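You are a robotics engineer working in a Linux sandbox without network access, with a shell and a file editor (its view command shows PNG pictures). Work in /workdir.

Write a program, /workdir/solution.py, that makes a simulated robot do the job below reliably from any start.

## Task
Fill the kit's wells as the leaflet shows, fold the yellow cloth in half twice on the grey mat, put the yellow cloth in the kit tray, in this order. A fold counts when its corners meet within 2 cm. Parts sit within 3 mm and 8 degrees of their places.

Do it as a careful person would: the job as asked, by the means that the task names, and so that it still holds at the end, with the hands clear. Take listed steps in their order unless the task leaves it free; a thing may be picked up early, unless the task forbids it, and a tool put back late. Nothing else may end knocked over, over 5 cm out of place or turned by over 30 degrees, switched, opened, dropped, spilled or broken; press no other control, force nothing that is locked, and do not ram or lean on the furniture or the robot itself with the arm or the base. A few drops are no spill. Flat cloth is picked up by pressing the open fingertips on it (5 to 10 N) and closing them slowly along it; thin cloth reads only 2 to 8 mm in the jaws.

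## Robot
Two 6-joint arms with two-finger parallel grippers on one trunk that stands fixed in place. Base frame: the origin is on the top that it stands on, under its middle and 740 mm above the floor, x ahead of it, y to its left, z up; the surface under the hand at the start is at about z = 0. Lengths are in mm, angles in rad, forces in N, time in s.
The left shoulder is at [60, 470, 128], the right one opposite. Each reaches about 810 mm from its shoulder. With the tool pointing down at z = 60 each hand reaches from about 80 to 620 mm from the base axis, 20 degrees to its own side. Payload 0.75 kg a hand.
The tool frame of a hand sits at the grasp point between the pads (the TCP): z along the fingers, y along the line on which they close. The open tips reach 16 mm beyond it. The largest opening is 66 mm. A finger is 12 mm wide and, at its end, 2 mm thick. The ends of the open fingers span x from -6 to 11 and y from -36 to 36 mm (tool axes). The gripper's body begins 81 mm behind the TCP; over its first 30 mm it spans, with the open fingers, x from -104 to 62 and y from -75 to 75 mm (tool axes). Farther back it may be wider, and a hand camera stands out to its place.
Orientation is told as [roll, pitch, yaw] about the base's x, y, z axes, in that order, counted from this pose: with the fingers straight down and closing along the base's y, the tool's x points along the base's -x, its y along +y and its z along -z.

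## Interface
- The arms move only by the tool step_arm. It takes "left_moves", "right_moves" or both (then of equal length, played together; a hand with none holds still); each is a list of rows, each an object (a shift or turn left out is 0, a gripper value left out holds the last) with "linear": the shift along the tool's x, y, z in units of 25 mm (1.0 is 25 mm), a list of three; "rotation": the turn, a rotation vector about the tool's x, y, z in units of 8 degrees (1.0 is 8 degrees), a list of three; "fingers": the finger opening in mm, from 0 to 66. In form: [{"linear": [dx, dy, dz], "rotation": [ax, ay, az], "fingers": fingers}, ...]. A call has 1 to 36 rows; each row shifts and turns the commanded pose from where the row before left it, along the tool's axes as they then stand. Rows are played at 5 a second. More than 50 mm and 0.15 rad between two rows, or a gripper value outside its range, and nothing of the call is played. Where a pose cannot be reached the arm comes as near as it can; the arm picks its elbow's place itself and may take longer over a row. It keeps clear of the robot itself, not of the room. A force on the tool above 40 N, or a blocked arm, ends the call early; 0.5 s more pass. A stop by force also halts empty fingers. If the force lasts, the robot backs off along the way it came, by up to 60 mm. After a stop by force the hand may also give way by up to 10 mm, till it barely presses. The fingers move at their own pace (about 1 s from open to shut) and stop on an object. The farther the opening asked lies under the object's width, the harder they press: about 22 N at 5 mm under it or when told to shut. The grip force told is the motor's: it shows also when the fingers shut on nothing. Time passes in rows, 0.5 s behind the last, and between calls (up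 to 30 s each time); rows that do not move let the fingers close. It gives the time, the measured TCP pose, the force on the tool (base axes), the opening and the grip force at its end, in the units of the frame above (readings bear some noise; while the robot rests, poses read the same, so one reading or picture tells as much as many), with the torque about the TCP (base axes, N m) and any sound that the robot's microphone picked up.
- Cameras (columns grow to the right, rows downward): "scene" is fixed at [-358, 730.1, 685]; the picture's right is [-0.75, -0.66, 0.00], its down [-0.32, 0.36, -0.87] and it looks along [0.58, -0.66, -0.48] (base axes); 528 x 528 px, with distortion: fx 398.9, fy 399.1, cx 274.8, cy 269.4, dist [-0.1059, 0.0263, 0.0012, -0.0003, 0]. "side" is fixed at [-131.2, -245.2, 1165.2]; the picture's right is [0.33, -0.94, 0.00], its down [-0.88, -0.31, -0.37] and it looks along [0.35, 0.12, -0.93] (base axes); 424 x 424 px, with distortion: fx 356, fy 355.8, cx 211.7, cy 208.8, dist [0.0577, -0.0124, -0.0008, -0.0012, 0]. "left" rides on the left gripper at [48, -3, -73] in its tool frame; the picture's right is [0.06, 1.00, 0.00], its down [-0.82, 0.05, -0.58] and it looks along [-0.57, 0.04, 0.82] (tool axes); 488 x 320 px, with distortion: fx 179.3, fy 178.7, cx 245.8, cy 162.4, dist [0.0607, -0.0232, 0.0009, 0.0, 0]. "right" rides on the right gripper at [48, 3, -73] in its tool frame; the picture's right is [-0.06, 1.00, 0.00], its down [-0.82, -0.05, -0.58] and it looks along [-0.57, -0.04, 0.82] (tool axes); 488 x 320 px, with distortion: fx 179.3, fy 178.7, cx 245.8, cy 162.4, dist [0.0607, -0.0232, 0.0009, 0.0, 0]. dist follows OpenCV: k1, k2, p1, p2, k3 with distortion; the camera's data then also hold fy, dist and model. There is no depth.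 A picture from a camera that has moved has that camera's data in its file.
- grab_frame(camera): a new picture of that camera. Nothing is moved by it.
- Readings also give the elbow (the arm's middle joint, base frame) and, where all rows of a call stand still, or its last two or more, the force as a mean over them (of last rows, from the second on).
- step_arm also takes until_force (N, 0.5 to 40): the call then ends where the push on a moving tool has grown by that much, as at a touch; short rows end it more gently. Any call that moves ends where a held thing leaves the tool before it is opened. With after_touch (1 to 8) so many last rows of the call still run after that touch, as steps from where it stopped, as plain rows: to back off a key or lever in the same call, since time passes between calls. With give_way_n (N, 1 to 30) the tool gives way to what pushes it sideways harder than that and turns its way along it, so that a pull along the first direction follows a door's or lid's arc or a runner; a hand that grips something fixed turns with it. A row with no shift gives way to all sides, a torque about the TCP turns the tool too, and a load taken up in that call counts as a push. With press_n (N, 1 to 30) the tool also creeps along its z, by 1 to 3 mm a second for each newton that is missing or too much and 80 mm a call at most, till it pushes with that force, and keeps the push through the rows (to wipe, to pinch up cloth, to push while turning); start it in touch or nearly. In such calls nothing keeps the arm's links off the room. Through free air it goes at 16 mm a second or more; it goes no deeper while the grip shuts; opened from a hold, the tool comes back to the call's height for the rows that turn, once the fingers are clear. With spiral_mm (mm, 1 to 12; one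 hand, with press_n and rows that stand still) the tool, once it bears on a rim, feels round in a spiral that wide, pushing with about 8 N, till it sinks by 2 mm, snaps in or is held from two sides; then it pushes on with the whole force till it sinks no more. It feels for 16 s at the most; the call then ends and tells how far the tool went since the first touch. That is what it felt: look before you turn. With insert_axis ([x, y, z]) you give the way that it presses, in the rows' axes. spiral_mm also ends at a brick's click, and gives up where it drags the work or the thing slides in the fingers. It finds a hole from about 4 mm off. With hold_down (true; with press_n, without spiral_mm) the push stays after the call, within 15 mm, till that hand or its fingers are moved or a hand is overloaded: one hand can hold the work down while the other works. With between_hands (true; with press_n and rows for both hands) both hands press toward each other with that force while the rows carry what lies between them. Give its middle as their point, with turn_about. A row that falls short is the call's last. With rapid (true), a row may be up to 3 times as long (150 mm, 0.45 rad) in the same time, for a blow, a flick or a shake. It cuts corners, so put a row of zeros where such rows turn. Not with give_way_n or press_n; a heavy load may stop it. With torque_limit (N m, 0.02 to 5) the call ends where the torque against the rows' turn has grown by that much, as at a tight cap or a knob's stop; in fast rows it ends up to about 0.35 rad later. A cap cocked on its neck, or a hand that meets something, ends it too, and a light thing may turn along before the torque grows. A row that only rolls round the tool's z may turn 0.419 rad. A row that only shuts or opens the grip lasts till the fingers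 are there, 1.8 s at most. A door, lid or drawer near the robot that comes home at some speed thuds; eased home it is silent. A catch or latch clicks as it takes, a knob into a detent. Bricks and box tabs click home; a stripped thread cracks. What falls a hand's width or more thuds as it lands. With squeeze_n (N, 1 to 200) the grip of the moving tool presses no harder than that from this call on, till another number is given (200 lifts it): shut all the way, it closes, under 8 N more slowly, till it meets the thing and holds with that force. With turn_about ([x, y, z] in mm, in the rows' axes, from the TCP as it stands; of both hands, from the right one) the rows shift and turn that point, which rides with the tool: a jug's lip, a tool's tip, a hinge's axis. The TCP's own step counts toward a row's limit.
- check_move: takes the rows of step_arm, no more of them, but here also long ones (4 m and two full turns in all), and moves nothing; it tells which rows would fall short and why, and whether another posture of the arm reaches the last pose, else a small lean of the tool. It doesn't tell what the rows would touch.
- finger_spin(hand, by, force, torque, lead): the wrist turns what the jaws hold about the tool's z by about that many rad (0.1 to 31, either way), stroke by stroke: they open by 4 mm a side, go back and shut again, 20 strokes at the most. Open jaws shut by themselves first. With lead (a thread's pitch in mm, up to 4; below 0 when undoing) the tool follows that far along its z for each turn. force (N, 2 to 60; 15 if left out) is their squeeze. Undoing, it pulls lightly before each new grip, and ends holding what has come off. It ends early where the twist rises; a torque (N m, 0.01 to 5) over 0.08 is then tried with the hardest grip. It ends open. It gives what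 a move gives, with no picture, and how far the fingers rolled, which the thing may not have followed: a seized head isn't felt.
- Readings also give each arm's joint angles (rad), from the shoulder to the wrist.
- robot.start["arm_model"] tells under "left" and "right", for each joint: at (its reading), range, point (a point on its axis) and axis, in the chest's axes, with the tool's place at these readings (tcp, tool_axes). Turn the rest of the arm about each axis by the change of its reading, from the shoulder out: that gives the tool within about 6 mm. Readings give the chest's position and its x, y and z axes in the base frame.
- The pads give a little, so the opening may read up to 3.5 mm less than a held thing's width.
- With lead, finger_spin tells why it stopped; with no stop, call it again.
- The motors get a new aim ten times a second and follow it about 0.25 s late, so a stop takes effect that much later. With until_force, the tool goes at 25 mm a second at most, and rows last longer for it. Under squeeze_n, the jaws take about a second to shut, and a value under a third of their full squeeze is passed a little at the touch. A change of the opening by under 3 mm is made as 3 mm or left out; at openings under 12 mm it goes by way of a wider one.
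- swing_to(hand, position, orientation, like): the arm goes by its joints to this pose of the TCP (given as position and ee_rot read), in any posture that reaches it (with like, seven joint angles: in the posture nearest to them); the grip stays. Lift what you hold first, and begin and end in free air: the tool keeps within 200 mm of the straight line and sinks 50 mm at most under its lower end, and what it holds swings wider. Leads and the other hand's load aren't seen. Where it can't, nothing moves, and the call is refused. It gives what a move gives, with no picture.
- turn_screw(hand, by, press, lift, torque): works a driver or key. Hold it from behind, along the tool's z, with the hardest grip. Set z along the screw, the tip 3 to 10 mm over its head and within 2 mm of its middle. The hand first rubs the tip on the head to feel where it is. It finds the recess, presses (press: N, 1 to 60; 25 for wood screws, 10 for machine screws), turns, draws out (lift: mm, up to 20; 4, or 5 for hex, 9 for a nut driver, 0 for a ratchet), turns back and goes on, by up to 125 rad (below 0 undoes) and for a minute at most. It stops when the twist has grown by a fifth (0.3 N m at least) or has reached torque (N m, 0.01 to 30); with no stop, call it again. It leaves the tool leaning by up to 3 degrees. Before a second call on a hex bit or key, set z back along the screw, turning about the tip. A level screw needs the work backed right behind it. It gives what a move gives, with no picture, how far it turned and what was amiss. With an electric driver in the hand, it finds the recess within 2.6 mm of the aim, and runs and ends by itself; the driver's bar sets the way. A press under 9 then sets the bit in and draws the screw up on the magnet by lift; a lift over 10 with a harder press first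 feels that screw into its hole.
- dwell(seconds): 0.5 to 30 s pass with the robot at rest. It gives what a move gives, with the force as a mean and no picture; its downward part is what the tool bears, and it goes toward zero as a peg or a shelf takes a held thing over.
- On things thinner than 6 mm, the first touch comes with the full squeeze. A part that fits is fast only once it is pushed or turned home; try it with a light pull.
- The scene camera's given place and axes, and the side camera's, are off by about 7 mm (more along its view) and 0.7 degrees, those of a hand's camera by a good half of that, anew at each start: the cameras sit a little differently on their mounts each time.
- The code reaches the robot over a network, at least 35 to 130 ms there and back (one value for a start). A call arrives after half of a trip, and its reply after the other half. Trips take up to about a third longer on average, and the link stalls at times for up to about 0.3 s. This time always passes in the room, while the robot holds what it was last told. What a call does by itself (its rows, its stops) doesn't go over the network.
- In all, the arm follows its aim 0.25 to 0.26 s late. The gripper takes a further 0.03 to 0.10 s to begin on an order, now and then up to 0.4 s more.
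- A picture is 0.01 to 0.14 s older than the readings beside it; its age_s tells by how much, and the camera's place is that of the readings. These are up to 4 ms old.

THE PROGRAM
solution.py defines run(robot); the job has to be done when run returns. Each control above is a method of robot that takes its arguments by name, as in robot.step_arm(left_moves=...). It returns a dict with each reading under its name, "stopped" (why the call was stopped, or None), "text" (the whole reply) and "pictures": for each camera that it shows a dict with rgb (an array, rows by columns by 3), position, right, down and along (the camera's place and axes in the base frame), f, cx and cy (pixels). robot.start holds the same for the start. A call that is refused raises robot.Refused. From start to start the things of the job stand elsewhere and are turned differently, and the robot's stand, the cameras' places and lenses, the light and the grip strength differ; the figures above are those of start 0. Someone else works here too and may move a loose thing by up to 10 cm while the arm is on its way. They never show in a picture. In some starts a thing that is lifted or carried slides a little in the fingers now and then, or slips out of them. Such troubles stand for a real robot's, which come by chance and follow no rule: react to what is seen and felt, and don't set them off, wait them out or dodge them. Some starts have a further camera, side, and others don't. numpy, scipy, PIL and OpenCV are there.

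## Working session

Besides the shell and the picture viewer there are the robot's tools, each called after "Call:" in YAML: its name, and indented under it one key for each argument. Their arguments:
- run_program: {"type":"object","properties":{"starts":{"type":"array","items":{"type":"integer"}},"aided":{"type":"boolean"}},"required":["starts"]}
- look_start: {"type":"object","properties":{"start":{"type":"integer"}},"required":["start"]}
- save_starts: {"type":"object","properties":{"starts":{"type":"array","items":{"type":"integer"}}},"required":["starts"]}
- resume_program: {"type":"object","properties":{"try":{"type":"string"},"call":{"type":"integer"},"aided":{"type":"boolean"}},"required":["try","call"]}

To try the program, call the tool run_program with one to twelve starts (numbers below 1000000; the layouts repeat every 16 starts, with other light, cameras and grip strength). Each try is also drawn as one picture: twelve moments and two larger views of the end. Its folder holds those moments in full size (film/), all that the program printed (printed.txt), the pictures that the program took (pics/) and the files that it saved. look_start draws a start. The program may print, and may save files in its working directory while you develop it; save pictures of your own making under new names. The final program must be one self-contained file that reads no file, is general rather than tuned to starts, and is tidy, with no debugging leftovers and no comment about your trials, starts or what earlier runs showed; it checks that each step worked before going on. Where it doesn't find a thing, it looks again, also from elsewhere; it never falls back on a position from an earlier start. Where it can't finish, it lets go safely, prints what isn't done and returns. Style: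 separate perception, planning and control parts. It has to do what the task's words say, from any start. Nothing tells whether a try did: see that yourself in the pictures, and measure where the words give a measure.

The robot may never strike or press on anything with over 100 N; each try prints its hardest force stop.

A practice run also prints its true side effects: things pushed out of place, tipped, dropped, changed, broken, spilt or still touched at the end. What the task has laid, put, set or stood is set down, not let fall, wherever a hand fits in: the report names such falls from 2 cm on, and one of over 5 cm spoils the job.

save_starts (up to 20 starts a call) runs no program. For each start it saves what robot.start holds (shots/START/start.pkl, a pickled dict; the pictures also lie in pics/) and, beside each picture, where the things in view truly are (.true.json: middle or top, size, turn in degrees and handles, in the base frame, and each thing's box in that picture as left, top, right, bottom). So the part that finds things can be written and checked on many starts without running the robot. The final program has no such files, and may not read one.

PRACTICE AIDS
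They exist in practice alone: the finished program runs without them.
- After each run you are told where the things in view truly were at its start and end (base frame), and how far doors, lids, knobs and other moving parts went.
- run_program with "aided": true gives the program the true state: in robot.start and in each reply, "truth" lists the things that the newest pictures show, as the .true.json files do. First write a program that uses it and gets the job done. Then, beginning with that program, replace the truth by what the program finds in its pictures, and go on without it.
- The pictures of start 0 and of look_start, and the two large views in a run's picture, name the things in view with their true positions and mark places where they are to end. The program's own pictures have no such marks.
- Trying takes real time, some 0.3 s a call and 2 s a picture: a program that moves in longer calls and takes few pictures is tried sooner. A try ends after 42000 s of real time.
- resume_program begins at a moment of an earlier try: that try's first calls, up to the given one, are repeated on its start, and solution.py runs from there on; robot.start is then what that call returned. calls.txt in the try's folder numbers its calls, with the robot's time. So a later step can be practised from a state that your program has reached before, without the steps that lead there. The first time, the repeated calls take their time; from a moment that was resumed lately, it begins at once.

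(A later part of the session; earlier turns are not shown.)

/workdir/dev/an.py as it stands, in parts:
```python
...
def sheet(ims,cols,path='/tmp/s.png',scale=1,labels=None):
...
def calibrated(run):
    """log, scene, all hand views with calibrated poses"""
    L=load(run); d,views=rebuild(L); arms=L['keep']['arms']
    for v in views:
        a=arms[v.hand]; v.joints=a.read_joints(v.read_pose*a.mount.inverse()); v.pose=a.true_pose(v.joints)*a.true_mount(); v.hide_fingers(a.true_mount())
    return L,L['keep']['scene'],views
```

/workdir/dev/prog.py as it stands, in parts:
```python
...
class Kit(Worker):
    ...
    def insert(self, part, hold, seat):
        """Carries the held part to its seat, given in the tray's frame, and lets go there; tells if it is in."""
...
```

```bash
cd /workdir && cat src/10_geometry.py src/50_paths.py
```

```text
"""Fill the cleaning kit's wells, fold the yellow cloth twice and lay it in the kit tray.

The file has five parts: geometry and the known shapes, perception, planning, control, and the job
that ties them together.  Lengths are in mm, angles in rad unless a name says otherwise.
"""
import copy
import itertools
from dataclasses import dataclass, field

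import cv2
import numpy as np
from scipy.ndimage import gaussian_filter1d, map_coordinates, minimum_filter1d
from scipy.spatial import cKDTree
from scipy.spatial.transform import Rotation

# ======================================================================================
# Geometry and known shapes
# ======================================================================================

X, Y, Z = np.eye(3)
DEG = np.pi / 180
POINTING_DOWN = np.diag([-1.0, 1.0, -1.0])


class Unfinished(Exception):
    """A step of the job could not be done."""


class Hindered(Unfinished):
    """A move could not be made as planned; another may do."""


def rotation(vector):
    return cv2.Rodrigues(np.asarray(vector, float))[0]


def rotation_vector(matrix):
    return Rotation.from_matrix(matrix).as_rotvec()


def norm(vectors):
    return np.linalg.norm(vectors, axis=-1)


def unit(vectors):
    vectors = np.asarray(vectors, float)
    return vectors / np.maximum(norm(vectors), 1e-9)[..., None]


def wrap(angle):
    return (angle + np.pi) % (2 * np.pi) - np.pi


def heading(angle):
    """Level unit vectors at these angles from the x axis."""
    return np.stack([np.cos(angle), np.sin(angle), np.zeros_like(angle, float)], -1)


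def bearing(vector):
    return np.arctan2(vector[1], vector[0])


def at_height(point, z):
    return np.array([point[0], point[1], z], float)


def grid(*axes):
    return np.array(list(itertools.product(*axes)), float)


class Pose:
    """A rigid placement; calling it maps points from its own frame to the outer one."""

    def __init__(self, p=(0, 0, 0), R=np.eye(3)):
        self.p, self.R = np.array(p, float), np.array(R, float)

    def __call__(self, points):
        return np.asarray(points, float) @ self.R.T + self.p

    def __mul__(self, other):
        return Pose(self(other.p), self.R @ other.R)

    def inverse(self):
        return Pose(-self.R.T @ self.p, self.R.T)

    def shifted(self, shift):
        return Pose(self.p + shift, self.R)

    def nudged(self, twist):
        """Shifted by twist[:3] and turned about its own origin by twist[3:]."""
        return Pose(self.p + twist[:3], rotation(twist[3:]) @ self.R)

    @property
    def yaw(self):
        return bearing(self.R[:, 0])

    @property
    def facing(self):
        """The yaw of a tool pose: the way that the hand's camera looks."""
        return wrap(bearing(self.R[:, 1]) - np.pi / 2)


def placed(x, y, yaw):
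    """The pose of a thing that stands on the table."""
    return Pose([x, y, 0], rotation(yaw * Z))


def tool_pose(position, yaw, pitch=0.0, roll=0.0):
    """A tool pose; with no pitch and roll the fingers point down, and the camera looks along yaw."""
    return Pose(position, Rotation.from_euler("xyz", [roll, pitch, yaw]).as_matrix() @ POINTING_DOWN)


def robust_fit(residuals, start, prior, spread, scale, rounds=5):
    """Gauss-Newton fit that plays down residuals beyond scale; prior and spread hold each unknown."""
    x = np.array(start, float)
    for _ in range(rounds):
        r = residuals(x)
        jacobian = np.array([residuals(x + step) - r for step in np.diag(spread * 1e-3)]).T * 1e3
        weight = 1 / (scale ** 2 + r ** 2) / 4
        hessian = jacobian.T @ (jacobian * weight[:, None]) + np.eye(len(x))
        x = x - spread * np.linalg.solve(hessian, jacobian.T @ (weight * r) + (x - prior) / spread)
    return x


class Arm:
    """Kinematics of one arm, and the errors by which its true pose differs from the one read.

    The errors are six joint offsets, two bends under the arm's weight, the shift and tilt of its
    foot and the shift and turn of the hand's camera.
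    """

    ERROR_SPREAD = np.r_[np.array([1.5, 1, 1, 3, 2, 3, 0.5, 0.5]) * DEG, 3, 3, 2, 0.2 * DEG, 0.2 * DEG,
                         4, 4, 4, np.full(3, 0.4 * DEG)]

    def __init__(self, model, chest):
        joints = [0, 1, 3, 4, 5, 6]
        shoulder, elbow, wrist = np.array(model["point"])[[1, 3, 5]]
        self.shoulder = shoulder + chest
        self.upper, self.fore = norm(elbow - shoulder), norm(wrist - elbow)
        self.hand = norm(model["tcp"] - wrist)
        outward = np.cross(model["axis"][1], Z)
        self.bend = np.arctan2((elbow - shoulder) @ outward, (elbow - shoulder)[2]) - model["at"][1]
        self.limits = np.array(model["range"])[joints]
        self.errors = np.zeros(len(self.ERROR_SPREAD))
        self.mount = None

    def elbow_and_wrist(self, q):
        outward = heading(q[0])
        upper, fore = q[1] + self.bend, q[1] + q[2]
        elbow = self.shoulder + self.upper * (np.sin(upper) * outward + np.cos(upper) * Z)
        return elbow, elbow + self.fore * (np.sin(fore) * outward + np.cos(fore) * Z)

    def read_pose(self, q):
        """The tool pose that the robot tells at these joint angles."""
        R = (rotation(q[0] * Z) @ rotation((q[1] + q[2]) * Y)
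             @ rotation(q[3] * Z) @ rotation(q[4] * Y) @ rotation(q[5] * Z))
        return Pose(self.elbow_and_wrist(q)[1] + self.hand * R[:, 2], R)

    def read_joints(self, pose):
        """Inverse of read_pose, elbow up and wrist bent down; the arm is stretched if too short."""
        wrist = pose.p - self.hand * pose.R[:, 2] - self.shoulder
        reach = norm(wrist)
        cosines = np.array([self.upper ** 2 + reach ** 2 - self.fore ** 2, self.fore ** 2 + reach ** 2 - self.upper ** 2])
        raised, lowered = np.arccos(np.clip(cosines / (2 * reach * np.array([self.upper, self.fore])), -1, 1))
        waist, slope = bearing(wrist), np.arccos(wrist[2] / reach)
        shoulder, fore = slope - raised - self.bend, slope + lowered
        W = (rotation(waist * Z) @ rotation(fore * Y)).T @ pose.R
        return np.array([waist, shoulder, fore - shoulder, np.arctan2(W[1, 2], W[0, 2]),
                         np.arccos(np.clip(W[2, 2], -1, 1)), np.arctan2(W[2, 1], -W[2, 0])])

    def levers(self, q):
        """How far the arm's weight hangs out from the shoulder and from the elbow, about 0 to 1."""
        fore = np.sin(q[1] + q[2])
        return np.array([0.6 * np.sin(q[1] + self.bend) + 0.4 * fore, fore])

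    def joint_errors(self, q, errors):
        return errors[:6] + np.r_[0, errors[6:8] * (self.levers(q) - [0.5, 0.9]), 0, 0, 0]

    def foot_error(self, errors):
        tilt = rotation([errors[11], errors[12], 0])
        return Pose(errors[8:11] + self.shoulder - tilt @ self.shoulder, tilt)

    def true_pose(self, q, errors=None):
        errors = self.errors if errors is None else errors
        return self.foot_error(errors) * self.read_pose(q + self.joint_errors(q, errors))

    def true_mount(self, errors=None):
        """The hand camera's pose in the tool frame."""
        return self.mount.nudged((self.errors if errors is None else errors)[13:])

    def joints(self, pose):
        """The joint readings at which the tool truly has this pose."""
        q = self.read_joints(self.foot_error(self.errors).inverse() * pose)
        return q - self.joint_errors(q, self.errors)

    def margin(self, q):
        """The least angle left to a joint's end, a stretched elbow or a straight wrist."""
        return min((q - self.limits[:, 0]).min(), (self.limits[:, 1] - q).min(),
                   q[2] - self.bend - 0.2, q[4] - 0.2, 2.0 - abs(q[3]))

    def within_reach(self, q):
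        return np.clip(q, np.maximum(self.limits[:, 0] + 0.02, [-9, -9, self.bend + 0.1, -9, -9, -9]), self.limits[:, 1] - 0.02)

    def surfaces(self, q, body):
        """Points on the forearm and those of body, given in the tool frame: where they truly are, and where the robot takes them to be."""
        elbow, wrist = self.elbow_and_wrist(q)
        side = np.cross(Z, heading(q[0]))
        under = unit(np.cross(wrist - elbow, side))
        forearm = np.linspace(elbow, wrist, 14)[:, None] + 35 * np.array([side, -side, under, -under])
        return np.array([np.r_[pose(body), forearm.reshape(-1, 3)] for pose in (self.true_pose(q), self.read_pose(q))])


# A finger's cross-sections in the tool frame: z, least x, greatest x, thickness beyond the opening.
FINGER_SECTIONS = [(16, -1, 9, 2), (-10, -10, 17, 12), (-40, -20, 34, 24), (-70, -20, 30, 24)]
# A finger as the hand's camera sees it: two convex pieces, with y counted from the opening.
FINGER_PIECES = np.array([[(9.3, 0, 16.3), (-1, 0, 16.3), (9.3, 2, 16.3), (15, 11, -10), (17.5, 17, -27), (-25, 5, -60), (0, 30, -55)],
                          [(17, 14, -20), (17.5, 17, -27), (20, 30, -36), (17, 60, -40), (-20, 110, -58), (-25, 5, -60), (0, 5, -20)]])
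TIP = np.array([4.0, 0.0, 16.0])
PAD = np.array([4.0, 0.0, 10.0])
FULL_GAP = 66.0

TRAY_RIM = np.array([133.4, 127.8, 30.4])
TRAY_FOOT = np.array([130.2, 126.1, 5.0])
TRAY_INSIDE = np.array([129.2, 123.5])
TRAY_FLOOR = 4.0
FOAM_FRONT, FOAM_TOP = 65.7, 28.5
WELLS_X = 100.5
MAT_HALF = np.array([310.0, 460.0, 0.0])
LEAFLET_HALF = np.array([96.5, 210.0, 0.0])
LEAFLET_HEIGHT = 265.0
CLOTH_SIDE = 300.0


def hand_points(gap):
    """Points on those faces of a hand that can meet something, in the tool frame."""
    sections = np.array(FINGER_SECTIONS[::-1], float)
    fingers = []
    for z in (16, 7, -2, -11, -21, -32, -44, -57):
        low, high, thick = (np.interp(z, sections[:, 0], column) for column in sections.T[1:])
        sides = gap / 2 + np.linspace(0, thick, 2 + int(thick / 13))
        fingers.append(grid(np.linspace(low, high, 2 + int((high - low) / 13)), np.r_[sides, -sides], [z]))
    wrist = [48 * heading(np.arange(12) * np.pi / 6) + z * Z for z in (-125, -160, -195, -230)]
    return np.concatenate(fingers + wrist + [grid(np.linspace(-22, 28, 5), np.linspace(-78, 78, 13), [-72]),
                                             grid([40, 52, 64], [-18, -6, 6, 18], [-68]),
                                             grid(np.linspace(-112, -36, 7), np.linspace(-33, 33, 6), [-85]),
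                                             grid([-112, 66], [-30, 0, 30], [-115, -145])])


# ======================================================================================
# Planning: paths
# ======================================================================================

def between(arm, start, end):
    """A function that gives the poses on the straight way from start (0) to end (1), and the turn on it.

    The tool spins about its own axis the way round that the wrist allows.
    """
    swing = np.cross(start.R[:, 2], end.R[:, 2])
    swing = unit(swing) * np.arctan2(norm(swing), start.R[:, 2] @ end.R[:, 2])
    spin = rotation_vector((rotation(swing) @ start.R).T @ end.R)[2]
    first, last = arm.joints(start), arm.joints(end)
    allowed = (last[5] - first[5]) - (last[0] - first[0])
    spin += 2 * np.pi * np.round((allowed - spin) / (2 * np.pi))

    def pose(share):
        return Pose(start.p + share * (end.p - start.p), rotation(share * swing) @ start.R @ rotation(share * spin * Z))
    return pose, np.hypot(norm(swing), spin)


def nearest_on_path(poses, point):
    """The pose on the lines through these poses that lies nearest to a point."""
    options = []
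    for start, end in zip(poses, poses[1:]):
        line = end.p - start.p
        share = np.clip((point - start.p) @ line / max(line @ line, 1e-9), 0, 1)
        options.append(Pose(start.p + share * line, start.R @ rotation(share * rotation_vector(start.R.T @ end.R))))
    return min(options, key=lambda pose: norm(pose.p - point))


def joint_paths(arms, routes, speed):
    """Joint angles for each row of routes that are passed together, leg by leg, easing in and out."""
    count = max(len(route) for route in routes.values())
    routes = {name: route + route[-1:] * (count - len(route)) for name, route in routes.items()}
    legs, rows = [], []
    for index in range(count - 1):
        ways = {name: between(arms[name], *route[index:index + 2]) for name, route in routes.items()}
        length = max(norm(route[index + 1].p - route[index].p) for route in routes.values())
        legs.append({name: way[0] for name, way in ways.items()})
        rows.append(max(length / min(speed / 5, 42), max(way[1] for way in ways.values()) / 0.12, 1e-6))
    ends = np.r_[0, np.cumsum(rows)]
    pace = np.ones(int(np.ceil(ends[-1])) + (ends[-1] > 1))
    pace[[0, -1]] = 0.5
    paths = {name: [] for name in routes}
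    for time in np.cumsum(pace) / pace.sum() * ends[-1]:
        index = min(np.searchsorted(ends, time) - 1, count - 2)
        for name, path in paths.items():
            path.append(arms[name].joints(legs[index][name]((time - ends[index]) / rows[index])))
    return paths


# ======================================================================================
# Planning: keeping clear of things
# ======================================================================================

# The robot's own mast and arm feet: x, y, radius and height.
ROBOT_FOOTPRINTS = [(0, 0, 51, 42), (0, 0, 45, 120), (-18, 0, 38, 600), (60, 470, 108, 18), (60, -470, 108, 18),
                    (60, 470, 80, 200), (60, -470, 80, 200)]


def round_things(scene, points, margin, without):
    """Upright cylinders, as x, y, radius and height, that make up the robot and the parts within a margin of the points."""
    discs = list(ROBOT_FOOTPRINTS)
    for part, pose in scene.parts.items():
        if part not in without:
            lean = norm(pose.R[:2, 2])
            for z in np.linspace(part.height, 0, 9):
                radius = max(part.radius_at(z - 8 * (z > 8)), 5)
                discs.append((*pose(z * Z)[:2], radius, pose(z * Z)[2] + lean * radius))
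    discs = np.array(discs, float)
    outside = np.maximum(points.min(0)[:2] - discs[:, :2], discs[:, :2] - points.max(0)[:2]).max(1)
    return discs[(outside < discs[:, 2] + margin) & (points[:, 2].min() < discs[:, 3] + margin)]


def needed_lift(scene, points, margin, without=()):
    """How far each set of points has to rise to keep a margin from all on the table."""
    flat = points.reshape(-1, 3)
    top = np.full(len(flat), -float(margin))
    if scene.tray not in without:
        on_tray = (abs(scene.tray.inverse()(flat)[:, :2]) < TRAY_RIM[:2] + margin).all(1)
        top[on_tray] = TRAY_RIM[2]
    x, y, _ = abs(scene.leaflet.inverse()(flat)).T - (margin + 4)
    top = np.maximum(top, np.where((y < LEAFLET_HALF[1]) & (x < LEAFLET_HALF[0]), LEAFLET_HEIGHT * (1 - np.maximum(x, 0) / LEAFLET_HALF[0]), -margin))
    for x, y, radius, height in round_things(scene, flat, margin, without):
        near = (flat[:, 0] - x) ** 2 + (flat[:, 1] - y) ** 2 < (radius + margin) ** 2
        top[near] = np.maximum(top[near], height)
    return np.maximum(top + margin - flat[:, 2], 0).reshape(points.shape[:-1]).max(-1)


def room_for(scene, points, without=(), most=16.0):
    """The margin, from 0 to most, that each set of points keeps from all on the table; 0 too if it dips into the table."""
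    flat = points.reshape(-1, 3)
    z = flat[:, 2]
    room = np.where(z < 0, 0, most)
    if scene.tray not in without:
        x, y, _ = local = scene.tray.inverse()(flat).T
        in_bay = np.min([TRAY_INSIDE[0] + x, FOAM_FRONT - x, TRAY_INSIDE[1] - abs(y)], 0) * (z > TRAY_FLOOR)
        room = np.minimum(room, np.maximum((abs(local.T) - TRAY_RIM).max(1), in_bay))
    x, y, _ = abs(scene.leaflet.inverse()(flat)).T - 4
    slope = LEAFLET_HEIGHT / LEAFLET_HALF[0]
    room = np.minimum(room, np.max([y - LEAFLET_HALF[1], z - LEAFLET_HEIGHT, (z - LEAFLET_HEIGHT + slope * x) / np.hypot(1, slope)], 0))
    for x, y, radius, height in round_things(scene, flat, most, without):
        room = np.minimum(room, np.maximum(np.hypot(flat[:, 0] - x, flat[:, 1] - y) - radius, z - height))
    return np.maximum(room, 0).reshape(points.shape[:-1]).min(-1)


def room_beside(other, surfaces, most=16.0):
    """The same for the margin of each of an arm's surfaces from the other arm's, both as they are and as the robot takes them."""
    distances = [cKDTree(other[kind]).query(surfaces[..., kind, :, :], distance_upper_bound=most + 15)[0].min(-1) for kind in (0, 1)]
    return np.clip(np.min(distances, 0) - 14, 0, most)


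def route_over(arm, scene, start, end, body, margin, without=(), via=None):
    """Poses from above start to above end, as low as the points of body, in the tool frame, can pass."""
    way, turn = between(arm, start, end)
    shares = np.linspace(0, 1, 3 + int(max(norm(end.p - start.p), 100 * turn) / 15))
    bend = np.zeros(3) if via is None else via
    poses = [way(share).shifted(np.sin(np.pi * share) * bend) for share in shares]
    lifts = needed_lift(scene, np.array([pose(body) for pose in poses]), margin, without)
    heights = np.array([pose.p[2] for pose in poses]) + lifts
    apart = np.maximum(abs(np.arange(len(poses))[:, None] - np.arange(len(poses))) - 2, 0)
    heights = (heights - 18 * apart).max(1)
    return [Pose(at_height(pose.p, z), pose.R) for pose, z in zip(poses, heights)]


def lowest_route(arm, scene, start, end, body, margin, without=()):
    """Of the straight route and some bent ones within reach, the one that stays lowest."""
    aside = unit(np.cross(end.p - start.p, Z))
    routes = [route_over(arm, scene, start, end, body, margin, without, bend * aside) for bend in (0, 25, -25, 50, -50, 85, -85)]

    def cost(route):
        points = np.array([pose.p for pose in route])
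        beyond_reach = min(arm.margin(arm.joints(pose)) for pose in route) < 0
        return 1e3 * beyond_reach + points[:, 2].max() + points[:, 2].mean() + 0.1 * norm(np.diff(points, axis=0)).sum()
    return min(routes, key=cost)


def swing_rows(arm, postures):
    """Joint angles for each row of a swing that takes the joints evenly from each posture to the next."""
    rows = []
    for start, end in zip(postures, postures[1:]):
        poses = [arm.read_pose(q) for q in np.linspace(start, end, 13)]
        steps = [first.inverse() * second for first, second in zip(poses, poses[1:])]
        count = 12 * max(max(norm(step.p) / 42, norm(rotation_vector(step.R)) / 0.12) for step in steps)
        rows += list(np.linspace(start, end, int(count) + 2)[1:])
    return rows


def free_swing(arm, scene, start, end, body, other):
    """The rows of a swing from one posture to another, by way of higher and drawn-back poses if room needs that."""
    def retreat(q, rise, back, ahead):
        pose = arm.true_pose(q)
        return arm.within_reach(arm.joints(pose.shifted(rise * Z + ahead * X + back * unit((arm.shoulder - pose.p) * [1, 1, 0]))))

    def room(rows):
        surfaces = np.array([arm.surfaces(q, body) for q in rows])
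        return np.min([room_for(scene, surfaces[:, 0]), room_beside(other, surfaces), surfaces[:, 0, :, 2].min(1) - 30], 0).min()

    enough, best = min(room([start, end]), 14) - 1, (-np.inf, None)
    for first, last in sorted(itertools.product([(0, 0, 0), (70, 0, 0), (70, 90, 0), (160, 0, 0), (160, 160, 0), (60, 40, 120)], repeat=2), key=np.sum):
        rows = swing_rows(arm, [start] + [retreat(q, *way) for q, way in ((start, first), (end, last)) if any(way)] + [end])
        best = max(best, (room(rows), rows), key=lambda option: option[0])
        if best[0] >= enough:
            break
    if best[0] < min(enough, 3):
        raise Hindered("there is no clear way for a hand")
    return best[1]


# ======================================================================================
# Planning: grasps
# ======================================================================================

YAWS = np.arange(-180, 180, 15) * DEG


def open_gap(part):
    return min(2 * part.radius_at(part.grip_height) + 20, FULL_GAP)


def release_gap(part):
    return max(2 * part.radius_at(part.grip_height), 2 * part.radii[-1]) + 9


def merits(arm, scene, poses, gap, without):
    """How good each tool pose is, by its room and by the arm's ease there and above it; very low if impossible."""
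    room = room_for(scene, np.array([pose(hand_points(gap)) for pose in poses]), without)
    joints = np.array([arm.joints(pose) for pose in poses])
    ease = np.array([min(arm.margin(q), arm.margin(arm.joints(pose.shifted(70 * Z)))) for q, pose in zip(joints, poses)])
    return room + 12 * np.minimum(ease, 0.35) - 1e3 * ((room < 2) | (ease < 0.03)), joints


def plan_transfer(arm, scene, part):
    """The best tool pose to grasp a standing part with, and the part's pose in its well that goes with it."""
    standing, best = scene.parts[part], (-500, None, None)
    for pitch in np.array([0, -12, 12, -25, -38, -50]) * DEG:
        grasps = [tool_pose(standing(part.grip_height * Z), yaw, pitch) * Pose(-PAD) for yaw in YAWS]
        seats = [scene.tray * part.well * placed(0, 0, yaw) for yaw in YAWS]
        hold = tool_pose(part.grip_height * Z, 0, pitch) * Pose(-PAD)
        picking, from_joints = merits(arm, scene, grasps, open_gap(part), [part])
        placing, to_joints = merits(arm, scene, [seat * hold for seat in seats], release_gap(part), [part, scene.tray])
        merit = picking[:, None] + placing - 2 * abs(from_joints[:, 5:] - to_joints[:, 5]) - 10 * abs(pitch) - 0.5 * abs(to_joints[:, 5])
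        pick, place = np.unravel_index(merit.argmax(), merit.shape)
        if merit[pick, place] > best[0]:
            best = merit[pick, place], grasps[pick], seats[place]
    if best[1] is None:
        raise Unfinished(f"the hand can't get at the {part.name}")
    return best[1:]


# Spots from which views take in all the table that the right hand works on.
SEARCH_SPOTS = np.array([(380, -380, 0), (320, -60, 0), (150, -220, 0), (260, 120, 0), (330, -540, 0), (520, -330, 0)], float)


def lookouts(arm, spot):
    """Two tool poses from which the hand's camera sees a spot of the table from different sides."""
    outward, chosen = bearing(spot - arm.shoulder), []
    for turn in (-35 * DEG, 35 * DEG):
        options = [tool_pose(at_height(spot - back * heading(outward + turn * share), 215), outward + turn * share, pitch * DEG)
                   for back, pitch, share in ((30, 5, 1), (90, -10, 1), (160, -25, 0.6), (260, -35, 0.3))]
        chosen += [pose for pose in options if arm.margin(arm.joints(pose)) > 0.08 and norm((pose.p - arm.shoulder)[:2]) > 200][:1]
    return chosen
```

```bash
cd /workdir && cat src/30_views.py src/35_scene.py; sed -n 1,12p src/20_parts.py
```

```text
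# ======================================================================================
# Perception: pictures
# ======================================================================================

class View:
    """A picture with its lens and the best known pose of its camera."""

    def __init__(self, picture):
        self.rgb = np.asarray(picture["rgb"], np.float32)
        self.focal = np.array([picture["f"], picture.get("fy", picture["f"])], float)
        self.centre = np.array([picture["cx"], picture["cy"]], float)
        self.distortion = np.array(picture.get("dist", np.zeros(5)), float)
        axes = Rotation.from_matrix(np.array([picture["right"], picture["down"], picture["along"]]).T)
        self.pose = self.read_pose = Pose(picture["position"], axes.as_matrix())
        self.hidden = np.zeros(self.rgb.shape[:2], np.uint8)
        self.hand = self.joints = self.gap = None
        self._colours = {}

    def project(self, points, pose=None):
        """Pixels of points; those behind the camera land far outside the picture."""
        local = (pose or self.pose).inverse()(points)
        depth = np.maximum(local[..., 2], 1e-3)
        x, y = local[..., 0] / depth, local[..., 1] / depth
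        k1, k2, p1, p2, k3 = self.distortion
        bx, by = np.clip(x, -2, 2), np.clip(y, -2, 2)
        r2 = np.minimum(x * x + y * y, 3.2)
        gain = 1 + r2 * (k1 + r2 * (k2 + r2 * k3))
        return self.centre + self.focal * np.stack([x * gain + 2 * p1 * bx * by + p2 * (r2 + 2 * bx * bx),
                                                    y * gain + p1 * (r2 + 2 * by * by) + 2 * p2 * bx * by], -1)

    def rays(self, pixels):
        scaled = (np.asarray(pixels, float).reshape(-1, 1, 2) - self.centre) / self.focal
        flat = cv2.undistortPoints(scaled, np.eye(3), self.distortion)[:, 0]
        return unit(np.c_[flat, np.ones(len(flat))] @ self.pose.R.T)

    def hide(self, points, pose=None, border=3):
        """Marks the outline of a convex thing as hiding what lies behind it."""
        pixels = np.clip(self.project(points, pose), -3000, 3000).astype(np.int32)
        hull = cv2.convexHull(pixels)
        cv2.fillConvexPoly(self.hidden, hull, 1)
        cv2.polylines(self.hidden, [hull], True, 1, 2 * border)

    def hide_small(self, points, radius):
        """Marks balls of this radius round the points as hiding what lies behind them."""
        depths = self.pose.inverse()(points)[:, 2]
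        for pixel, depth in zip(self.project(points[depths > 30]), depths[depths > 30]):
            cv2.circle(self.hidden, tuple(np.clip(pixel, -999, 999).astype(int).tolist()), int(self.focal[0] * radius / depth) + 1, 1, -1)

    def hide_fingers(self, mount, border=3, least_x=-np.inf):
        """Starts the hidden area anew with the hand's fingers, as far as they lie beyond least_x."""
        self.hidden = np.zeros_like(self.hidden)
        for side, piece in itertools.product((1, -1), np.maximum(FINGER_PIECES, [least_x, -np.inf, -np.inf])):
            self.hide((piece + self.gap / 2 * Y) * [1, side, 1], mount, border)

    def lookup(self, image, pixels):
        """The image's values at these pixels, and whether each is in the picture and not hidden."""
        height, width = self.hidden.shape
        u, v = np.rint(np.clip(pixels[..., 0], 0, width - 1)).astype(int), np.rint(np.clip(pixels[..., 1], 0, height - 1)).astype(int)
        seen = (u > 0) & (u < width - 1) & (v > 0) & (v < height - 1) & (self.hidden[v, u] == 0)
        return image[v, u], seen

    @property
    def balanced(self):
        """The picture with its colour cast and brightness taken out, the grey mat being 1."""
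        if "balanced" not in self._colours:
            colours, seen = self.lookup(self.rgb, self.project(grid(range(0, 440, 15), range(-500, 380, 15), [0])))
            grey = seen & (np.ptp(colours, axis=1) < 0.25 * colours.max(1)) & (colours.mean(1) > 70)
            mat = np.median(colours[grey], 0) if grey.sum() > 20 else np.array([135, 135, 145])
            self._colours["balanced"] = (self.rgb / mat).astype(np.float32)
        return self._colours["balanced"]

    @property
    def yellowness(self):
        """About 1 on the cloth and 0 on the mat, and in proportion where the two blend."""
        r, g, b = np.moveaxis(self.balanced, -1, 0)
        light = cv2.GaussianBlur((r + g + b) / 3, (0, 0), 1.5) + 0.1
        return cv2.GaussianBlur((g - b - 2 * np.maximum(r - g - 0.35 * light, 0) - 2 * np.maximum(g - r - 0.1 * light, 0)) / light, (0, 0), 0.5)

    def colour(self, name):
        """A map from -1 to 1 of how much each pixel is of the named colour; "not blue" and such work too."""
        if name.startswith("not "):
            return -self.colour(name[4:])
        if name not in self._colours:
            r, g, b = np.moveaxis(cv2.GaussianBlur(self.balanced, (0, 0), 0.7), -1, 0)
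            light = (r + g + b) / 3
            tests = COLOURS[name](r / (light + 0.1), g / (light + 0.1), b / (light + 0.1), light)
            self._colours[name] = np.clip(np.min(tests, 0) / 0.08, -1, 1).astype(np.float32)
        return self._colours[name]


# Each colour is a list of tests that must be positive, on the shares of r, g and b and on the lightness.
COLOURS = {
    "blue": lambda r, g, b, light: [b - r - 0.33, g - r - 0.08, b - g, light - 0.3],
    "wood": lambda r, g, b, light: [r - b - 0.22, 0.7 - (r - b), light - 0.75],
    "mat": lambda r, g, b, light: [0.16 - abs(r - b), 0.16 - abs(g - b), light - 0.62, 1.28 - light],
    "white": lambda r, g, b, light: [0.3 - abs(r - b), light - 1.28],
    "dark": lambda r, g, b, light: [0.3 - abs(r - b), 0.58 - light],
    "black": lambda r, g, b, light: [0.3 - abs(r - b), 0.3 * (0.45 - light)],
    "yellow": lambda r, g, b, light: [g - b - 0.45, 0.42 - (r - g), r - g + 0.1],
    "orange": lambda r, g, b, light: [r - g - 0.42, g - b - 0.12],
    "red": lambda r, g, b, light: [r - g - 0.35, 0.15 - abs(g - b)],
    "green": lambda r, g, b, light: [g - r - 0.25, g - b - 0.05],
    "purple": lambda r, g, b, light: [b - g - 0.28, r - g - 0.05],
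}


def likeness(view, template, place):
    """How well a view agrees with a template, a list of (colour, points), for each of many places.

    place maps the template's points to an array of places by points by 3.
    """
    total = 0
    for colour, points in template:
        values, seen = view.lookup(view.colour(colour), view.project(place(points)))
        total = total + (values * seen).sum(-1)
    return total


def likeness_on_table(views, template, places):
    """The same summed over views, for places given as rows of x, y and yaw."""
    forward = heading(places[:, 2])[:, None]
    left, origin = np.cross(Z, forward), (places * [1, 1, 0])[:, None]
    spread = {id(p): origin + p[:, :1] * forward + p[:, 1:2] * left + p[:, 2:] * Z for _, p in template}
    return sum(likeness(view, template, lambda points: spread[id(points)]) for view in views)


def search_table(views, template, xs, ys, yaws, tries=1):
    """The best place of a template: on a grid, then on a finer grid round each of the best few."""
    places, results = grid(xs, ys, yaws), []
    steps = np.array([axis[1] - axis[0] for axis in (xs, ys, yaws)])
    coarse = likeness_on_table(views, template, places)
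    for _ in range(tries):
        best = places[coarse.argmax()]
        coarse[(abs(places - best) < 1.5 * steps).all(1)] = -np.inf
        near = best + steps * grid(*[np.linspace(-1, 1, 9)] * 3)
        scores = likeness_on_table(views, template, near)
        results.append((scores.max(), near[scores >= scores.max() - 0.02 * abs(scores.max())].mean(0)))
    return placed(*max(results, key=lambda result: result[0])[1])


@dataclass
class Edge:
    """Points on an edge of a thing, each with the edge's direction and a direction out of the thing."""
    points: np.ndarray
    along: np.ndarray
    outward: np.ndarray

    @staticmethod
    def line(start, end, outward, count):
        points = np.linspace(start, end, count)
        return Edge(points, np.tile(unit(points[-1] - points[0]), (count, 1)), np.tile(outward, (count, 1)))

    @staticmethod
    def circle(centre, radius, angles):
        outward = heading(angles)
        return Edge(centre + radius * outward, np.cross(Z, outward), outward)

    @staticmethod
    def joined(edges):
        return Edge(*(np.concatenate([getattr(e, name) for e in edges]) for name in ("points", "along", "outward")))


@dataclass
class Sighting:
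    """Where a view shows the points of an edge; only the offset across the edge is known."""
    points: np.ndarray
    pixels: np.ndarray
    across: np.ndarray

    def misses(self, view, camera):
        """Offsets in pixels, were the camera at this pose in the edge's own frame."""
        return ((view.project(self.points, camera) - self.pixels) * self.across).sum(1)

    @staticmethod
    def joined(sightings):
        return Sighting(*(np.concatenate([getattr(s, name) for s in sightings]) for name in ("points", "pixels", "across")))


def sight(view, camera, edge, image, reach, least_step, use_hidden=False):
    """Finds, within reach pixels of each point of an edge, where the image falls most steeply outward.

    In an image with several channels any change of colour counts.
    """
    pixels = view.project(edge.points, camera)
    seen = view.lookup(view.hidden, pixels)[1] | use_hidden
    edge, pixels = Edge(edge.points[seen], edge.along[seen], edge.outward[seen]), pixels[seen]
    along = unit(view.project(edge.points + 0.1 * edge.along, camera) - pixels)
    across = along[:, ::-1] * [-1, 1]
    across *= np.sign(((view.project(edge.points + 0.1 * edge.outward, camera) - pixels) * across).sum(1))[:, None]
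    offsets = np.arange(-reach - 0.75, reach + 0.76, 0.25)
    spots = (pixels[:, None, None] + offsets[:, None, None] * across[:, None, None]
             + np.array([-1, 0, 1])[:, None] * along[:, None, None])
    profile = np.stack([map_coordinates(channel, [spots[..., 1], spots[..., 0]], order=1, mode="nearest").mean(2)
                        for channel in np.moveaxis(np.atleast_3d(image), -1, 0)], -1)
    step, offsets = profile[:, :-6] - profile[:, 6:], offsets[3:-3]
    step = step[..., 0] if image.ndim == 2 else norm(step)
    peak, height = step.argmax(1), step.max(1)
    weight = np.maximum(step - height[:, None] / 2, 0) * (abs(offsets - offsets[peak, None]) < 1.6) + 1e-9
    found = pixels + across * (weight @ offsets / weight.sum(1))[:, None]
    good = (height > least_step) & (peak > 0) & (peak < len(offsets) - 1) & (view.lookup(view.hidden, found)[1] | use_hidden)
    return Sighting(edge.points[good], found[good], across[good])


def track(views, sighter, place, spread, reaches):
    """Fits a thing's pose, place(unknowns), to its edges; gives it and the count of edge points that agree."""
    def misses(x):
        frame = place(x).inverse()
        return np.concatenate([seen.misses(view, frame * view.pose) for view, seen in zip(views, found)])

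    x = np.zeros(len(spread))
    for reach in reaches:
        found = [sighter(view, place(x).inverse() * view.pose, reach) for view in views]
        x = robust_fit(misses, x, 0, np.array(spread, float), reach / 6, rounds=3)
    return place(x), int((abs(misses(x)) < 0.7).sum())


def on_table(pose):
    """The ways in which a thing can move on the table: along x, along y and in yaw."""
    return lambda x: pose.nudged(np.array([x[0], x[1], 0, 0, 0, x[2]]))


# ======================================================================================
# Perception: tray, mat and leaflet, and the arms' calibration on them
# ======================================================================================

def outline(half, count):
    """Points round a level rectangle of these half sides, at the height half[2]."""
    run = np.linspace(-0.85, 0.85, count)
    return np.concatenate([grid([-1, 1], run, [1]), grid(run, [-1, 1], [1])]) * half


TRAY_TEMPLATE = [("blue", np.r_[grid(np.linspace(-120, 50, 4), [-112, -60, 60, 112], [15]), grid([-120, 50], [-20, 20], [15])]),
                 ("dark", grid([78, 124], np.linspace(-112, 112, 6), [FOAM_TOP])),
                 ("not blue", outline(TRAY_RIM + [16, 16, -15], 5))]
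MAT_TEMPLATE = [("not wood", outline(MAT_HALF - [12, 12, 0], 12)), ("wood", outline(MAT_HALF + [12, 12, 0], 12))]


def leaflet_face(up, across):
    """Points in the plane of the leaflet's front, by share of its height and by y."""
    spots = grid(up, across)
    return np.c_[LEAFLET_HALF[0] * (spots[:, 0] - 1), spots[:, 1], LEAFLET_HEIGHT * spots[:, 0]]


LEAFLET_TEMPLATE = [("white", np.r_[leaflet_face([0.03, 0.86], np.linspace(-200, 200, 9)),
                                    leaflet_face(np.linspace(0.1, 0.8, 6), [-204, 204])]),
                    ("not white", np.r_[grid([-LEAFLET_HALF[0] - 9], np.linspace(-200, 200, 12), [0]),
                                        leaflet_face(np.linspace(0.03, 0.3, 5), [-222, 222])])]


def tray_edges(eye):
    """The tray's edges that show from a point in its frame: those out of blue, and those out of black."""
    blue, black = [], []
    for axis, run in ((X, 112 * Y), (Y, 116 * X)):
        for outward in (axis, -axis):
            beyond = eye @ outward - TRAY_RIM @ axis
            if abs(beyond - 10) > 30:
                size = TRAY_RIM if beyond < 0 else TRAY_FOOT
                middle = (outward + Z) * size
                blue.append(Edge.line(middle - run, middle + run, outward, 32))
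    for corner, other, inward in (((1, -1), (1, 1), -X), ((1, 1), (0.6, 1), -Y), ((1, -1), (0.6, -1), Y)):
        start, end = (np.r_[ends * TRAY_INSIDE, FOAM_TOP] for ends in (np.array(corner), np.array(other)))
        if (eye - start) @ inward < 0:
            start, end = at_height(start, TRAY_RIM[2]), at_height(end, TRAY_RIM[2])
        blue.append(Edge.line(start + 10 * unit(end - start), end - 4 * unit(end - start), inward, int(norm(end - start) / 6)))
    middle = np.array([FOAM_FRONT, 0, FOAM_TOP if eye[0] > FOAM_FRONT else TRAY_FLOOR])
    blue.append(Edge.line(middle - 116 * Y, middle + 116 * Y, X, 36))
    angles = np.linspace(0, 2 * np.pi, 20, endpoint=False)
    for part in PARTS:
        centre = np.array([WELLS_X, part.well_y, FOAM_TOP])
        rim = centre + part.well_radius * heading(angles)
        on_floor = rim + (rim - eye) * (FOAM_TOP - TRAY_FLOOR) / (eye[2] - FOAM_TOP)
        beyond = norm((on_floor - centre)[:, :2]) - part.well_radius
        blue.append(Edge.circle(centre, part.well_radius, angles[beyond < -2.5]))
        black.append(Edge.circle(centre, part.well_radius, angles[beyond > 3.5]))
    return Edge.joined(blue), Edge.joined(black)


def sight_tray(view, camera, reach):
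    blue, black = tray_edges(camera.p)
    return Sighting.joined([sight(view, camera, blue, view.rgb[..., 2] - view.rgb[..., 0], reach, 12),
                            sight(view, camera, black, -view.rgb.mean(2), min(reach, 3), 6)])


def sight_mat(view, camera, reach):
    edges = [Edge.line(outward * MAT_HALF - 0.95 * run * MAT_HALF, outward * MAT_HALF + 0.95 * run * MAT_HALF, outward, 40)
             for outward, run in ((X, Y), (-X, Y), (Y, X), (-Y, X))]
    return sight(view, camera, Edge.joined(edges), view.rgb[..., 2] - view.rgb[..., 0], reach, 14)


def finger_edges(gap):
    edges = []
    for side in (1, -1):
        near, far, back, outer, flank = np.array([[9.1, 0, 16], [-0.9, 0, 16], [-15.1, 3.3, -30], [9.1, 1.5, 16], [14.8, 10.8, -10]]) * [1, side, 1] + side * gap / 2 * Y
        for start, end, outward, count in ((near, far, Z, 6), (far, back, -X, 12), (outer, flank, X + side * Y, 12)):
            edges.append(Edge.line(start + 0.15 * (end - start), end - 0.15 * (end - start), outward, count))
    return Edge.joined(edges)


def sight_fingers(views, mount):
    """The open fingers' outline in the median of a hand's views, where all else is blurred away."""
    view, grey = views[0], np.median([v.rgb.mean(2) for v in views], 0)
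    edge = finger_edges(view.gap)
    shifts = grid(*[range(-12, 13)] * 3)
    inside, outside = (view.lookup(np.minimum(grey, 110), view.project(edge.points + sign * 1.5 * edge.outward - shifts[:, None], mount))[0]
                       for sign in (-1, 1))
    twist, spread = np.r_[shifts[(outside - inside).sum(1).argmax()], 0, 0, 0], Arm.ERROR_SPREAD[13:]
    for reach in (5, 2.5):
        found = sight(view, mount.nudged(twist), edge, -grey, reach, 12, use_hidden=True)
        twist = robust_fit(lambda x: found.misses(view, mount.nudged(x)), twist, 0, spread, reach / 10)
    return found, twist


@dataclass
class Scene:
    """What is known of the things on the table."""
    tray: Pose = None
    mat: Pose = None
    leaflet: Pose = None
    parts: dict = field(default_factory=dict)


def turned_onto_mat(view, mat):
    """The view's pose, turned by up to some degrees so that the mat lies where the view shows it."""
    turns = grid(*[np.arange(-7, 7.1, 1) * DEG] * 3)
    matrices = Rotation.from_rotvec(turns).as_matrix()
    scores = likeness(view, MAT_TEMPLATE, lambda points: (mat(points) - view.pose.p) @ matrices + view.pose.p)
    scores = scores - 0.1 * (norm(turns) / DEG) ** 2
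    return view.pose.nudged(np.r_[0, 0, 0, turns[scores > scores.max() - 1].mean(0)])


def adjust(arms, views, fingers, landmarks, reaches):
    """Fits the arms' errors and the poses of landmarks, given as {sighter: pose}, to all views at once.

    Sets the errors and the views' poses; gives the landmarks' poses and how many of their edge points agree.
    """
    count = len(Arm.ERROR_SPREAD) * len(arms)
    spread = np.r_[np.tile(Arm.ERROR_SPREAD, len(arms)), [50, 50, 0.2] * len(landmarks)]
    x = np.r_[np.concatenate([arm.errors for arm in arms.values()]), np.zeros(3 * len(landmarks))]

    def unpack(x):
        errors = dict(zip(arms, x[:count].reshape(len(arms), -1)))
        cameras = [arms[v.hand].true_pose(v.joints, errors[v.hand]) * arms[v.hand].true_mount(errors[v.hand]) for v in views]
        return errors, cameras, [on_table(pose)(move) for pose, move in zip(landmarks.values(), x[count:].reshape(-1, 3))]

    def misses(x):
        errors, cameras, poses = unpack(x)
        result = [np.concatenate([seen.misses(view, pose.inverse() * camera) for seen, view, camera in zip(found, views, cameras)])
                  for found, pose in zip(sightings, poses)]
        return result + [2 * seen.misses(view, arms[view.hand].true_mount(errors[view.hand])) for view, seen in fingers]

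    poses = list(landmarks.values())
    for reach in reaches:
        sightings = [[sighter(view, pose.inverse() * view.pose, reach) for view in views] for sighter, pose in zip(landmarks, poses)]
        x = robust_fit(lambda x: np.concatenate(misses(x)), x, 0, spread, reach / 6, rounds=3)
        errors, _, poses = unpack(x)
        set_errors(arms, views, errors)
    return poses, int((abs(np.concatenate(misses(x)[:len(poses)])) < 0.7).sum())


def set_errors(arms, views, errors):
    """Gives the arms these errors, and their views the poses that follow."""
    for hand, arm in arms.items():
        arm.errors = errors[hand]
    for view in views:
        view.pose = arms[view.hand].true_pose(view.joints) * arms[view.hand].true_mount()
        view.hide_fingers(arms[view.hand].true_mount())


def calibrate(arms, views):
    """Finds mat, tray and leaflet in the hands' views, and the arms' errors with which all views agree; None if they don't."""
    fingers, first_errors, fits = [], {}, []
    for hand, arm in arms.items():
        own = [view for view in views if view.hand == hand]
        seen, twist = sight_fingers(own, arm.mount)
        fingers.append((own[0], seen))
        first_errors[hand] = np.r_[np.zeros(13), twist]
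    set_errors(arms, views, first_errors)
    guess = search_table(views, MAT_TEMPLATE, np.arange(120, 420, 15), np.arange(-220, 100, 15), np.arange(-12, 13, 4) * DEG)
    for mat in (guess.shifted(shift * X) for shift in (0, 40, -40)):
        set_errors(arms, views, first_errors)
        for view in views:
            view.pose = turned_onto_mat(view, mat)
        (mat,), agreeing = adjust(arms, views, fingers, {sight_mat: mat}, (12, 8, 4))
        fits.append((agreeing, mat, {hand: arm.errors for hand, arm in arms.items()}))
    LOG("mats", [(fit[0], round(fit[1].p[0])) for fit in fits])
    _, mat, errors = max(fits, key=lambda fit: fit[0])
    set_errors(arms, views, errors)
    (mat, tray), agreeing = adjust(arms, views, fingers, {sight_mat: mat, sight_tray: find_tray(views)}, (8, 5, 2.5))
    LOG("agreeing", agreeing)
    return Scene(tray, mat, find_leaflet(views)) if agreeing > 1500 else None


def find_leaflet(views):
    return search_table(views, LEAFLET_TEMPLATE, np.arange(380, 640, 12), np.arange(-320, 240, 16), np.arange(-15, 16, 5) * DEG)


def find_tray(views):
    return search_table(views, TRAY_TEMPLATE, np.arange(0, 420, 24), np.arange(-420, 330, 24), np.arange(-180, 180, 12) * DEG, tries=6)


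def fit_tray(view, tray):
    """The tray's pose as a close view shows it, or None if it isn't about where it was."""
    pose, agreeing = track([view], sight_tray, on_table(tray), [3, 3, 0.01], (6, 3, 2))
    return pose if agreeing >= 20 else None


@dataclass(eq=False)
class Part:
    """A round part of the kit and its well.

    The profile runs from the foot up: height, radius, and the colour of the band below that height.
    The mark is the colour by which the part is found.
    """
    name: str
    well_y: float
    well_radius: float
```

```bash
cd /workdir && ls old old/032 2>/dev/null | head -30; grep -n -A22 "def plan_hang" old/032/55_cloth_plans.py; grep -l "HINDERED\|no clear way" runs/03[2-5]*/log.txt; grep -h "STOP" runs/03[3-5]*/log.txt | sed 's/^\[[^]]*\]//' | cut -c1-110 | sed 's/[0-9.]\+/N/g' | sort | uniq -c | sort -rn | head
```

```text
old:
032
033
034
45_scoop.py
55_scoop.py
84_scoop.py

old/032:
10_geometry.py
20_parts.py
30_views.py
35_scene.py
40_find_parts.py
45_find_cloth.py
50_paths.py
55_cloth_plans.py
60_control.py
80_job.py
82_kit.py
84_cloth.py
266:def plan_hang(arms, scene, outline, square, corner):
267-    """The sweep that lifts the cloth by a corner till its folds fall open, and lays it out again; None if there is none."""
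268-    point, goal, back = outline.foothold(corner.tip, corner.inward, P_.gap), square([135, 135, 0]), heading(-135 * DEG)
269-    if point is None:
270-        return None
271-    pinch = Stop(point, corner.inward, 15 * DEG)
272-    stops = [pinch, Stop(point + 70 * Z, corner.inward, 20 * DEG), Stop(goal + 290 * back + 335 * Z, back, 40 * DEG),
273-             Stop(goal + 220 * back + 240 * Z, back, 20 * DEG), Stop(goal - 10 * back + 35 * Z, back), Stop(goal + 25 * back + P_.height * Z, back)]
274-    sweeps = plan_sweeps(arms, scene, {"left": stops}, P_.gap)
275-    LOG("HANG", corner.tip, WHICH(corner), bool(sweeps))
276-    return sweeps and ("hang", sweeps)
277-
278-
279-def opening_moves(arms, scene, outline, square, creased, made, loose):
280-    """Ways to open the cloth further after the kinds of move already made, the best first: each as its kind and its sweeps.
281-
282-    If the cloth lies folded, loose is where its corners should be.
283-    """
284-    if loose is not None or (outline.area < 0.62 * CLOTH_SIDE ** 2 and len(made) >= 3 and "hang" not in made[-3:]):
285-        corners = sorted(outline.corners(), key=lambda corner: -corner.merit if loose is None else norm(corner.tip - loose))
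286-        yield from filter(None, (plan_hang(arms, scene, outline, square, corner) for corner in corners))
287-    if (made[-1:] == ["spread"] or made[-2:] == ["spread", "unroll"]) and outline.is_spread():
288-        yield from filter(None, [plan_unroll(arms, scene, outline)])
runs/035_start96/log.txt
      4  STOP stopped in row N (right hand): the held thing left the tool; the commanded pose is now the measured one
      2  STOP stopped in row N (left hand): the held thing left the tool; the commanded pose is now the measured one
      2  STOP stopped in row N (left hand): the arm was blocked (hand on the other arm); the commanded pose is now the
      1  STOP stopped in row N (left hand): the force on the tool passed its limit at N N (the readings are from aft
      1  STOP stopped (left hand): the arm was blocked (hand on the other arm); the commanded pose is now the measured
      1  STOP stopped (left hand): the arm was blocked (arm near the other arm); the commanded pose is now the measure
```

```bash
cd /workdir && cat dev/an.py | head -60; grep -n "bare" runs/035_start102/log.txt | head -20; cat dev/post.py
```

```text
import sys,pickle,glob
sys.path.insert(0,'/workdir/dev')
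import numpy as np, cv2
from prog import *
import prog as P
np.set_printoptions(precision=1,suppress=True,linewidth=200)
def load(run):
    f=open(glob.glob(f'/workdir/runs/{run}*/log.pkl')[0] if 'start' not in run else f'/workdir/runs/{run}/log.pkl','rb'); L=dict(calls=[])
    while True:
        try: x=pickle.load(f)
        except (EOFError,pickle.UnpicklingError): break
        L.update(x) if 'keep' in x else L['calls'].append(x)
    if 'first' in L.get('keep',{}): L['calls'][0]=L['keep']['first']
    return L
def sheet(ims,cols,path='/tmp/s.png',scale=1,labels=None):
    ims=[np.clip(i,0,255).astype(np.uint8) for i in ims]
    ims=[np.dstack([i]*3) if i.ndim==2 else i for i in ims]
    if scale!=1: ims=[cv2.resize(i,None,fx=scale,fy=scale,interpolation=cv2.INTER_CUBIC if scale>1 else cv2.INTER_AREA) for i in ims]
    h=max(i.shape[0] for i in ims); w=max(i.shape[1] for i in ims); rows=-(-len(ims)//cols)
    S=np.zeros((rows*h,cols*w,3),np.uint8)
    for k,i in enumerate(ims):
        i=i.copy()
        if labels: cv2.putText(i,str(labels[k]),(3,14),0,0.45,(255,0,255),1)
        S[k//cols*h:k//cols*h+i.shape[0],k%cols*w:k%cols*w+i.shape[1]]=i
    cv2.imwrite(path,S[...,::-1])
def dots(im,px,col=(255,0,0),s=1,r=1):
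    for p in np.reshape(px,(-1,2)):
        if abs(p).max()<5000: cv2.circle(im,tuple(int(round(v*16)) for v in ((p+.5)*s-.5)),int(r*16),col,-1,cv2.LINE_AA,4)
def big(v,s): return cv2.resize(np.clip(v.rgb,0,255).astype(np.uint8),None,fx=s,fy=s,interpolation=cv2.INTER_CUBIC)
def grabs(L,cam=None):
    return [(i,c) for i,c in enumerate(L['calls']) if c['name']=='grab_frame' and (cam is None or c['kw']['camera']==cam)]
def rebuild(L,upto=None):
    """driver + hand views from a log"""
    class R: start=L['calls'][0]['reply']
    d=Driver(R()); views=[]; mounts={'left':[],'right':[]}
    for i,c in enumerate(L['calls'][:upto]):
        if c['name']=='grab_frame':
            cam=c['kw']['camera']; v=View(c['reply']['pictures'][cam]); v.index=i; v.truth=c['truth']
            if cam in d.hands:
                h=d.hands[cam]; v.hand=cam; v.gap=h.gap; mounts[cam].append(h.read.inverse()*v.read_pose); views.append(v)
        elif 'left_position' in c['reply']: d.take(c['reply'])
    for n,a in d.arms.items():
        if mounts[n]: a.mount=Pose(np.mean([m.p for m in mounts[n]],0),Rotation.from_matrix([m.R for m in mounts[n]]).mean().as_matrix())
    for v in views: a=d.arms[v.hand]; v.joints=a.read_joints(v.read_pose*a.mount.inverse())
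    return d,views
def calibrated(run):
    """log, scene, all hand views with calibrated poses"""
    L=load(run); d,views=rebuild(L); arms=L['keep']['arms']
    for v in views:
        a=arms[v.hand]; v.joints=a.read_joints(v.read_pose*a.mount.inverse()); v.pose=a.true_pose(v.joints)*a.true_mount(); v.hide_fingers(a.true_mount())
    return L,L['keep']['scene'],views
5:[124 165s] bare 300 7
10:[140 189s] bare 676 0
15:[156 212s] bare 1559 0
20:[174 243s] bare 1617 0
21:[175 243s] bare 2468 0
27:[198 286s] bare 3002 0
33:[216 315s] bare 3042 149
34:[217 315s] bare 1280 0
38:[230 341s] bare 3031 179
39:[231 341s] bare 1280 0
43:[244 368s] bare 3040 1094
44:[245 368s] bare 1280 0
import sys; sys.path.insert(0,'/workdir/dev')
from orth import *
# post.py index cols half cell runs...: the index-th look of each run, contrast stretched
def one(run,k,half,cell):
    L,sc,vs=calibrated(run); off=L['keep']['off']; tag,a,b=L['keep']['looks'][k]
    t=L['calls'][b-1]['truth']['yellow cloth']; C=off(np.array(t['own_corners'])); mid=(C.min(0)+C.max(0))/4+off(np.array(t['centre']))/2
    im=top([v for v in vs if a<=v.index<b],mid,half,cell).astype(float); y=(im[...,0]+im[...,1])/2-im[...,2]>50
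    lo,hi=np.percentile(im[y][:,1],[1,99.5]); g=np.clip((im[...,1]-lo)/(hi-lo),0,1)*215+40
    im=np.where(y[...,None],g[...,None]*[1,1,.6],im*.35).astype(np.uint8).copy()
    for j,c in enumerate(C):
        p=((mid+half-c)[[1,0]]/cell).astype(int); cv2.circle(im,tuple(p),3,(255,0,0),1); cv2.putText(im,f'{j}:{c[2]:.0f}',tuple(p+[5,5]),0,0.36,(255,40,40),1)
    return im,f"{run[9:]}/{k} {t['lies_open']} t{t['top_z']:.0f}"
if __name__=='__main__':
    r=[one(x.split('/')[0],int(x.split('/')[1]) if '/' in x else int(sys.argv[1]),float(sys.argv[3]),float(sys.argv[4])) for x in sys.argv[5:]]
    sheet([x[0] for x in r],int(sys.argv[2]),labels=[x[1] for x in r])
```

```bash
cd /workdir && grep -n "STOP\|HINDERED\|no clear" runs/03[3-5]*/log.txt | cut -c1-200; cat > /tmp/b.py <<'E'
import sys; sys.path.insert(0,'/workdir/dev')
from an import *
L,sc,vs=calibrated('035_start102')
ims=[];lab=[]
for v in vs:
    if v.index in (216,230,244):
        ims+=[v.rgb,np.clip(v.yellowness*255,0,255)]; lab+=[v.index,str(np.round((v.rgb/v.balanced).reshape(-1,3)[50000]))]
sheet(ims,2,labels=lab)
E
python3 /tmp/b.py
```

```text
runs/033_start74/log.txt:46:[231 360s] STOP stopped in row 8 (right hand): the held thing left the tool; the commanded pose is now the measured one
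runs/034_start90/log.txt:24:[180 252s] STOP stopped in row 3 (left hand): the held thing left the tool; the commanded pose is now the measured one
runs/034_start93/log.txt:3:[48 73s] STOP stopped in row 6 (right hand): the held thing left the tool; the commanded pose is now the measured one
runs/034_start94/log.txt:3:[54 81s] STOP stopped in row 8 (right hand): the held thing left the tool; the commanded pose is now the measured one
runs/035_start100/log.txt:53:[281 413s] STOP stopped in row 12 (left hand): the force on the tool passed its limit at 40 N (the readings are from after the stop) (hand on the other arm); the comm
runs/035_start103/log.txt:39:[227 336s] STOP stopped (left hand): the arm was blocked (arm near the other arm); the commanded pose is now the measured one
runs/035_start106/log.txt:3:[96 136s] STOP stopped in row 6 (right hand): the held thing left the tool; the commanded pose is now the measured one
runs/035_start96/log.txt:17:[153 224s] HINDERED there is no clear way for a hand
runs/035_start97/log.txt:37:[219 311s] STOP stopped in row 2 (left hand): the held thing left the tool; the commanded pose is now the measured one
runs/035_start98/log.txt:65:[320 473s] STOP stopped (left hand): the arm was blocked (hand on the other arm); the commanded pose is now the measured one
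runs/035_start98/log.txt:66:[322 474s] STOP stopped in row 1 (left hand): the arm was blocked (hand on the other arm); the commanded pose is now the measured one
runs/035_start98/log.txt:67:[323 475s] STOP stopped in row 3 (left hand): the arm was blocked (hand on the other arm); the commanded pose is now the measured one
```

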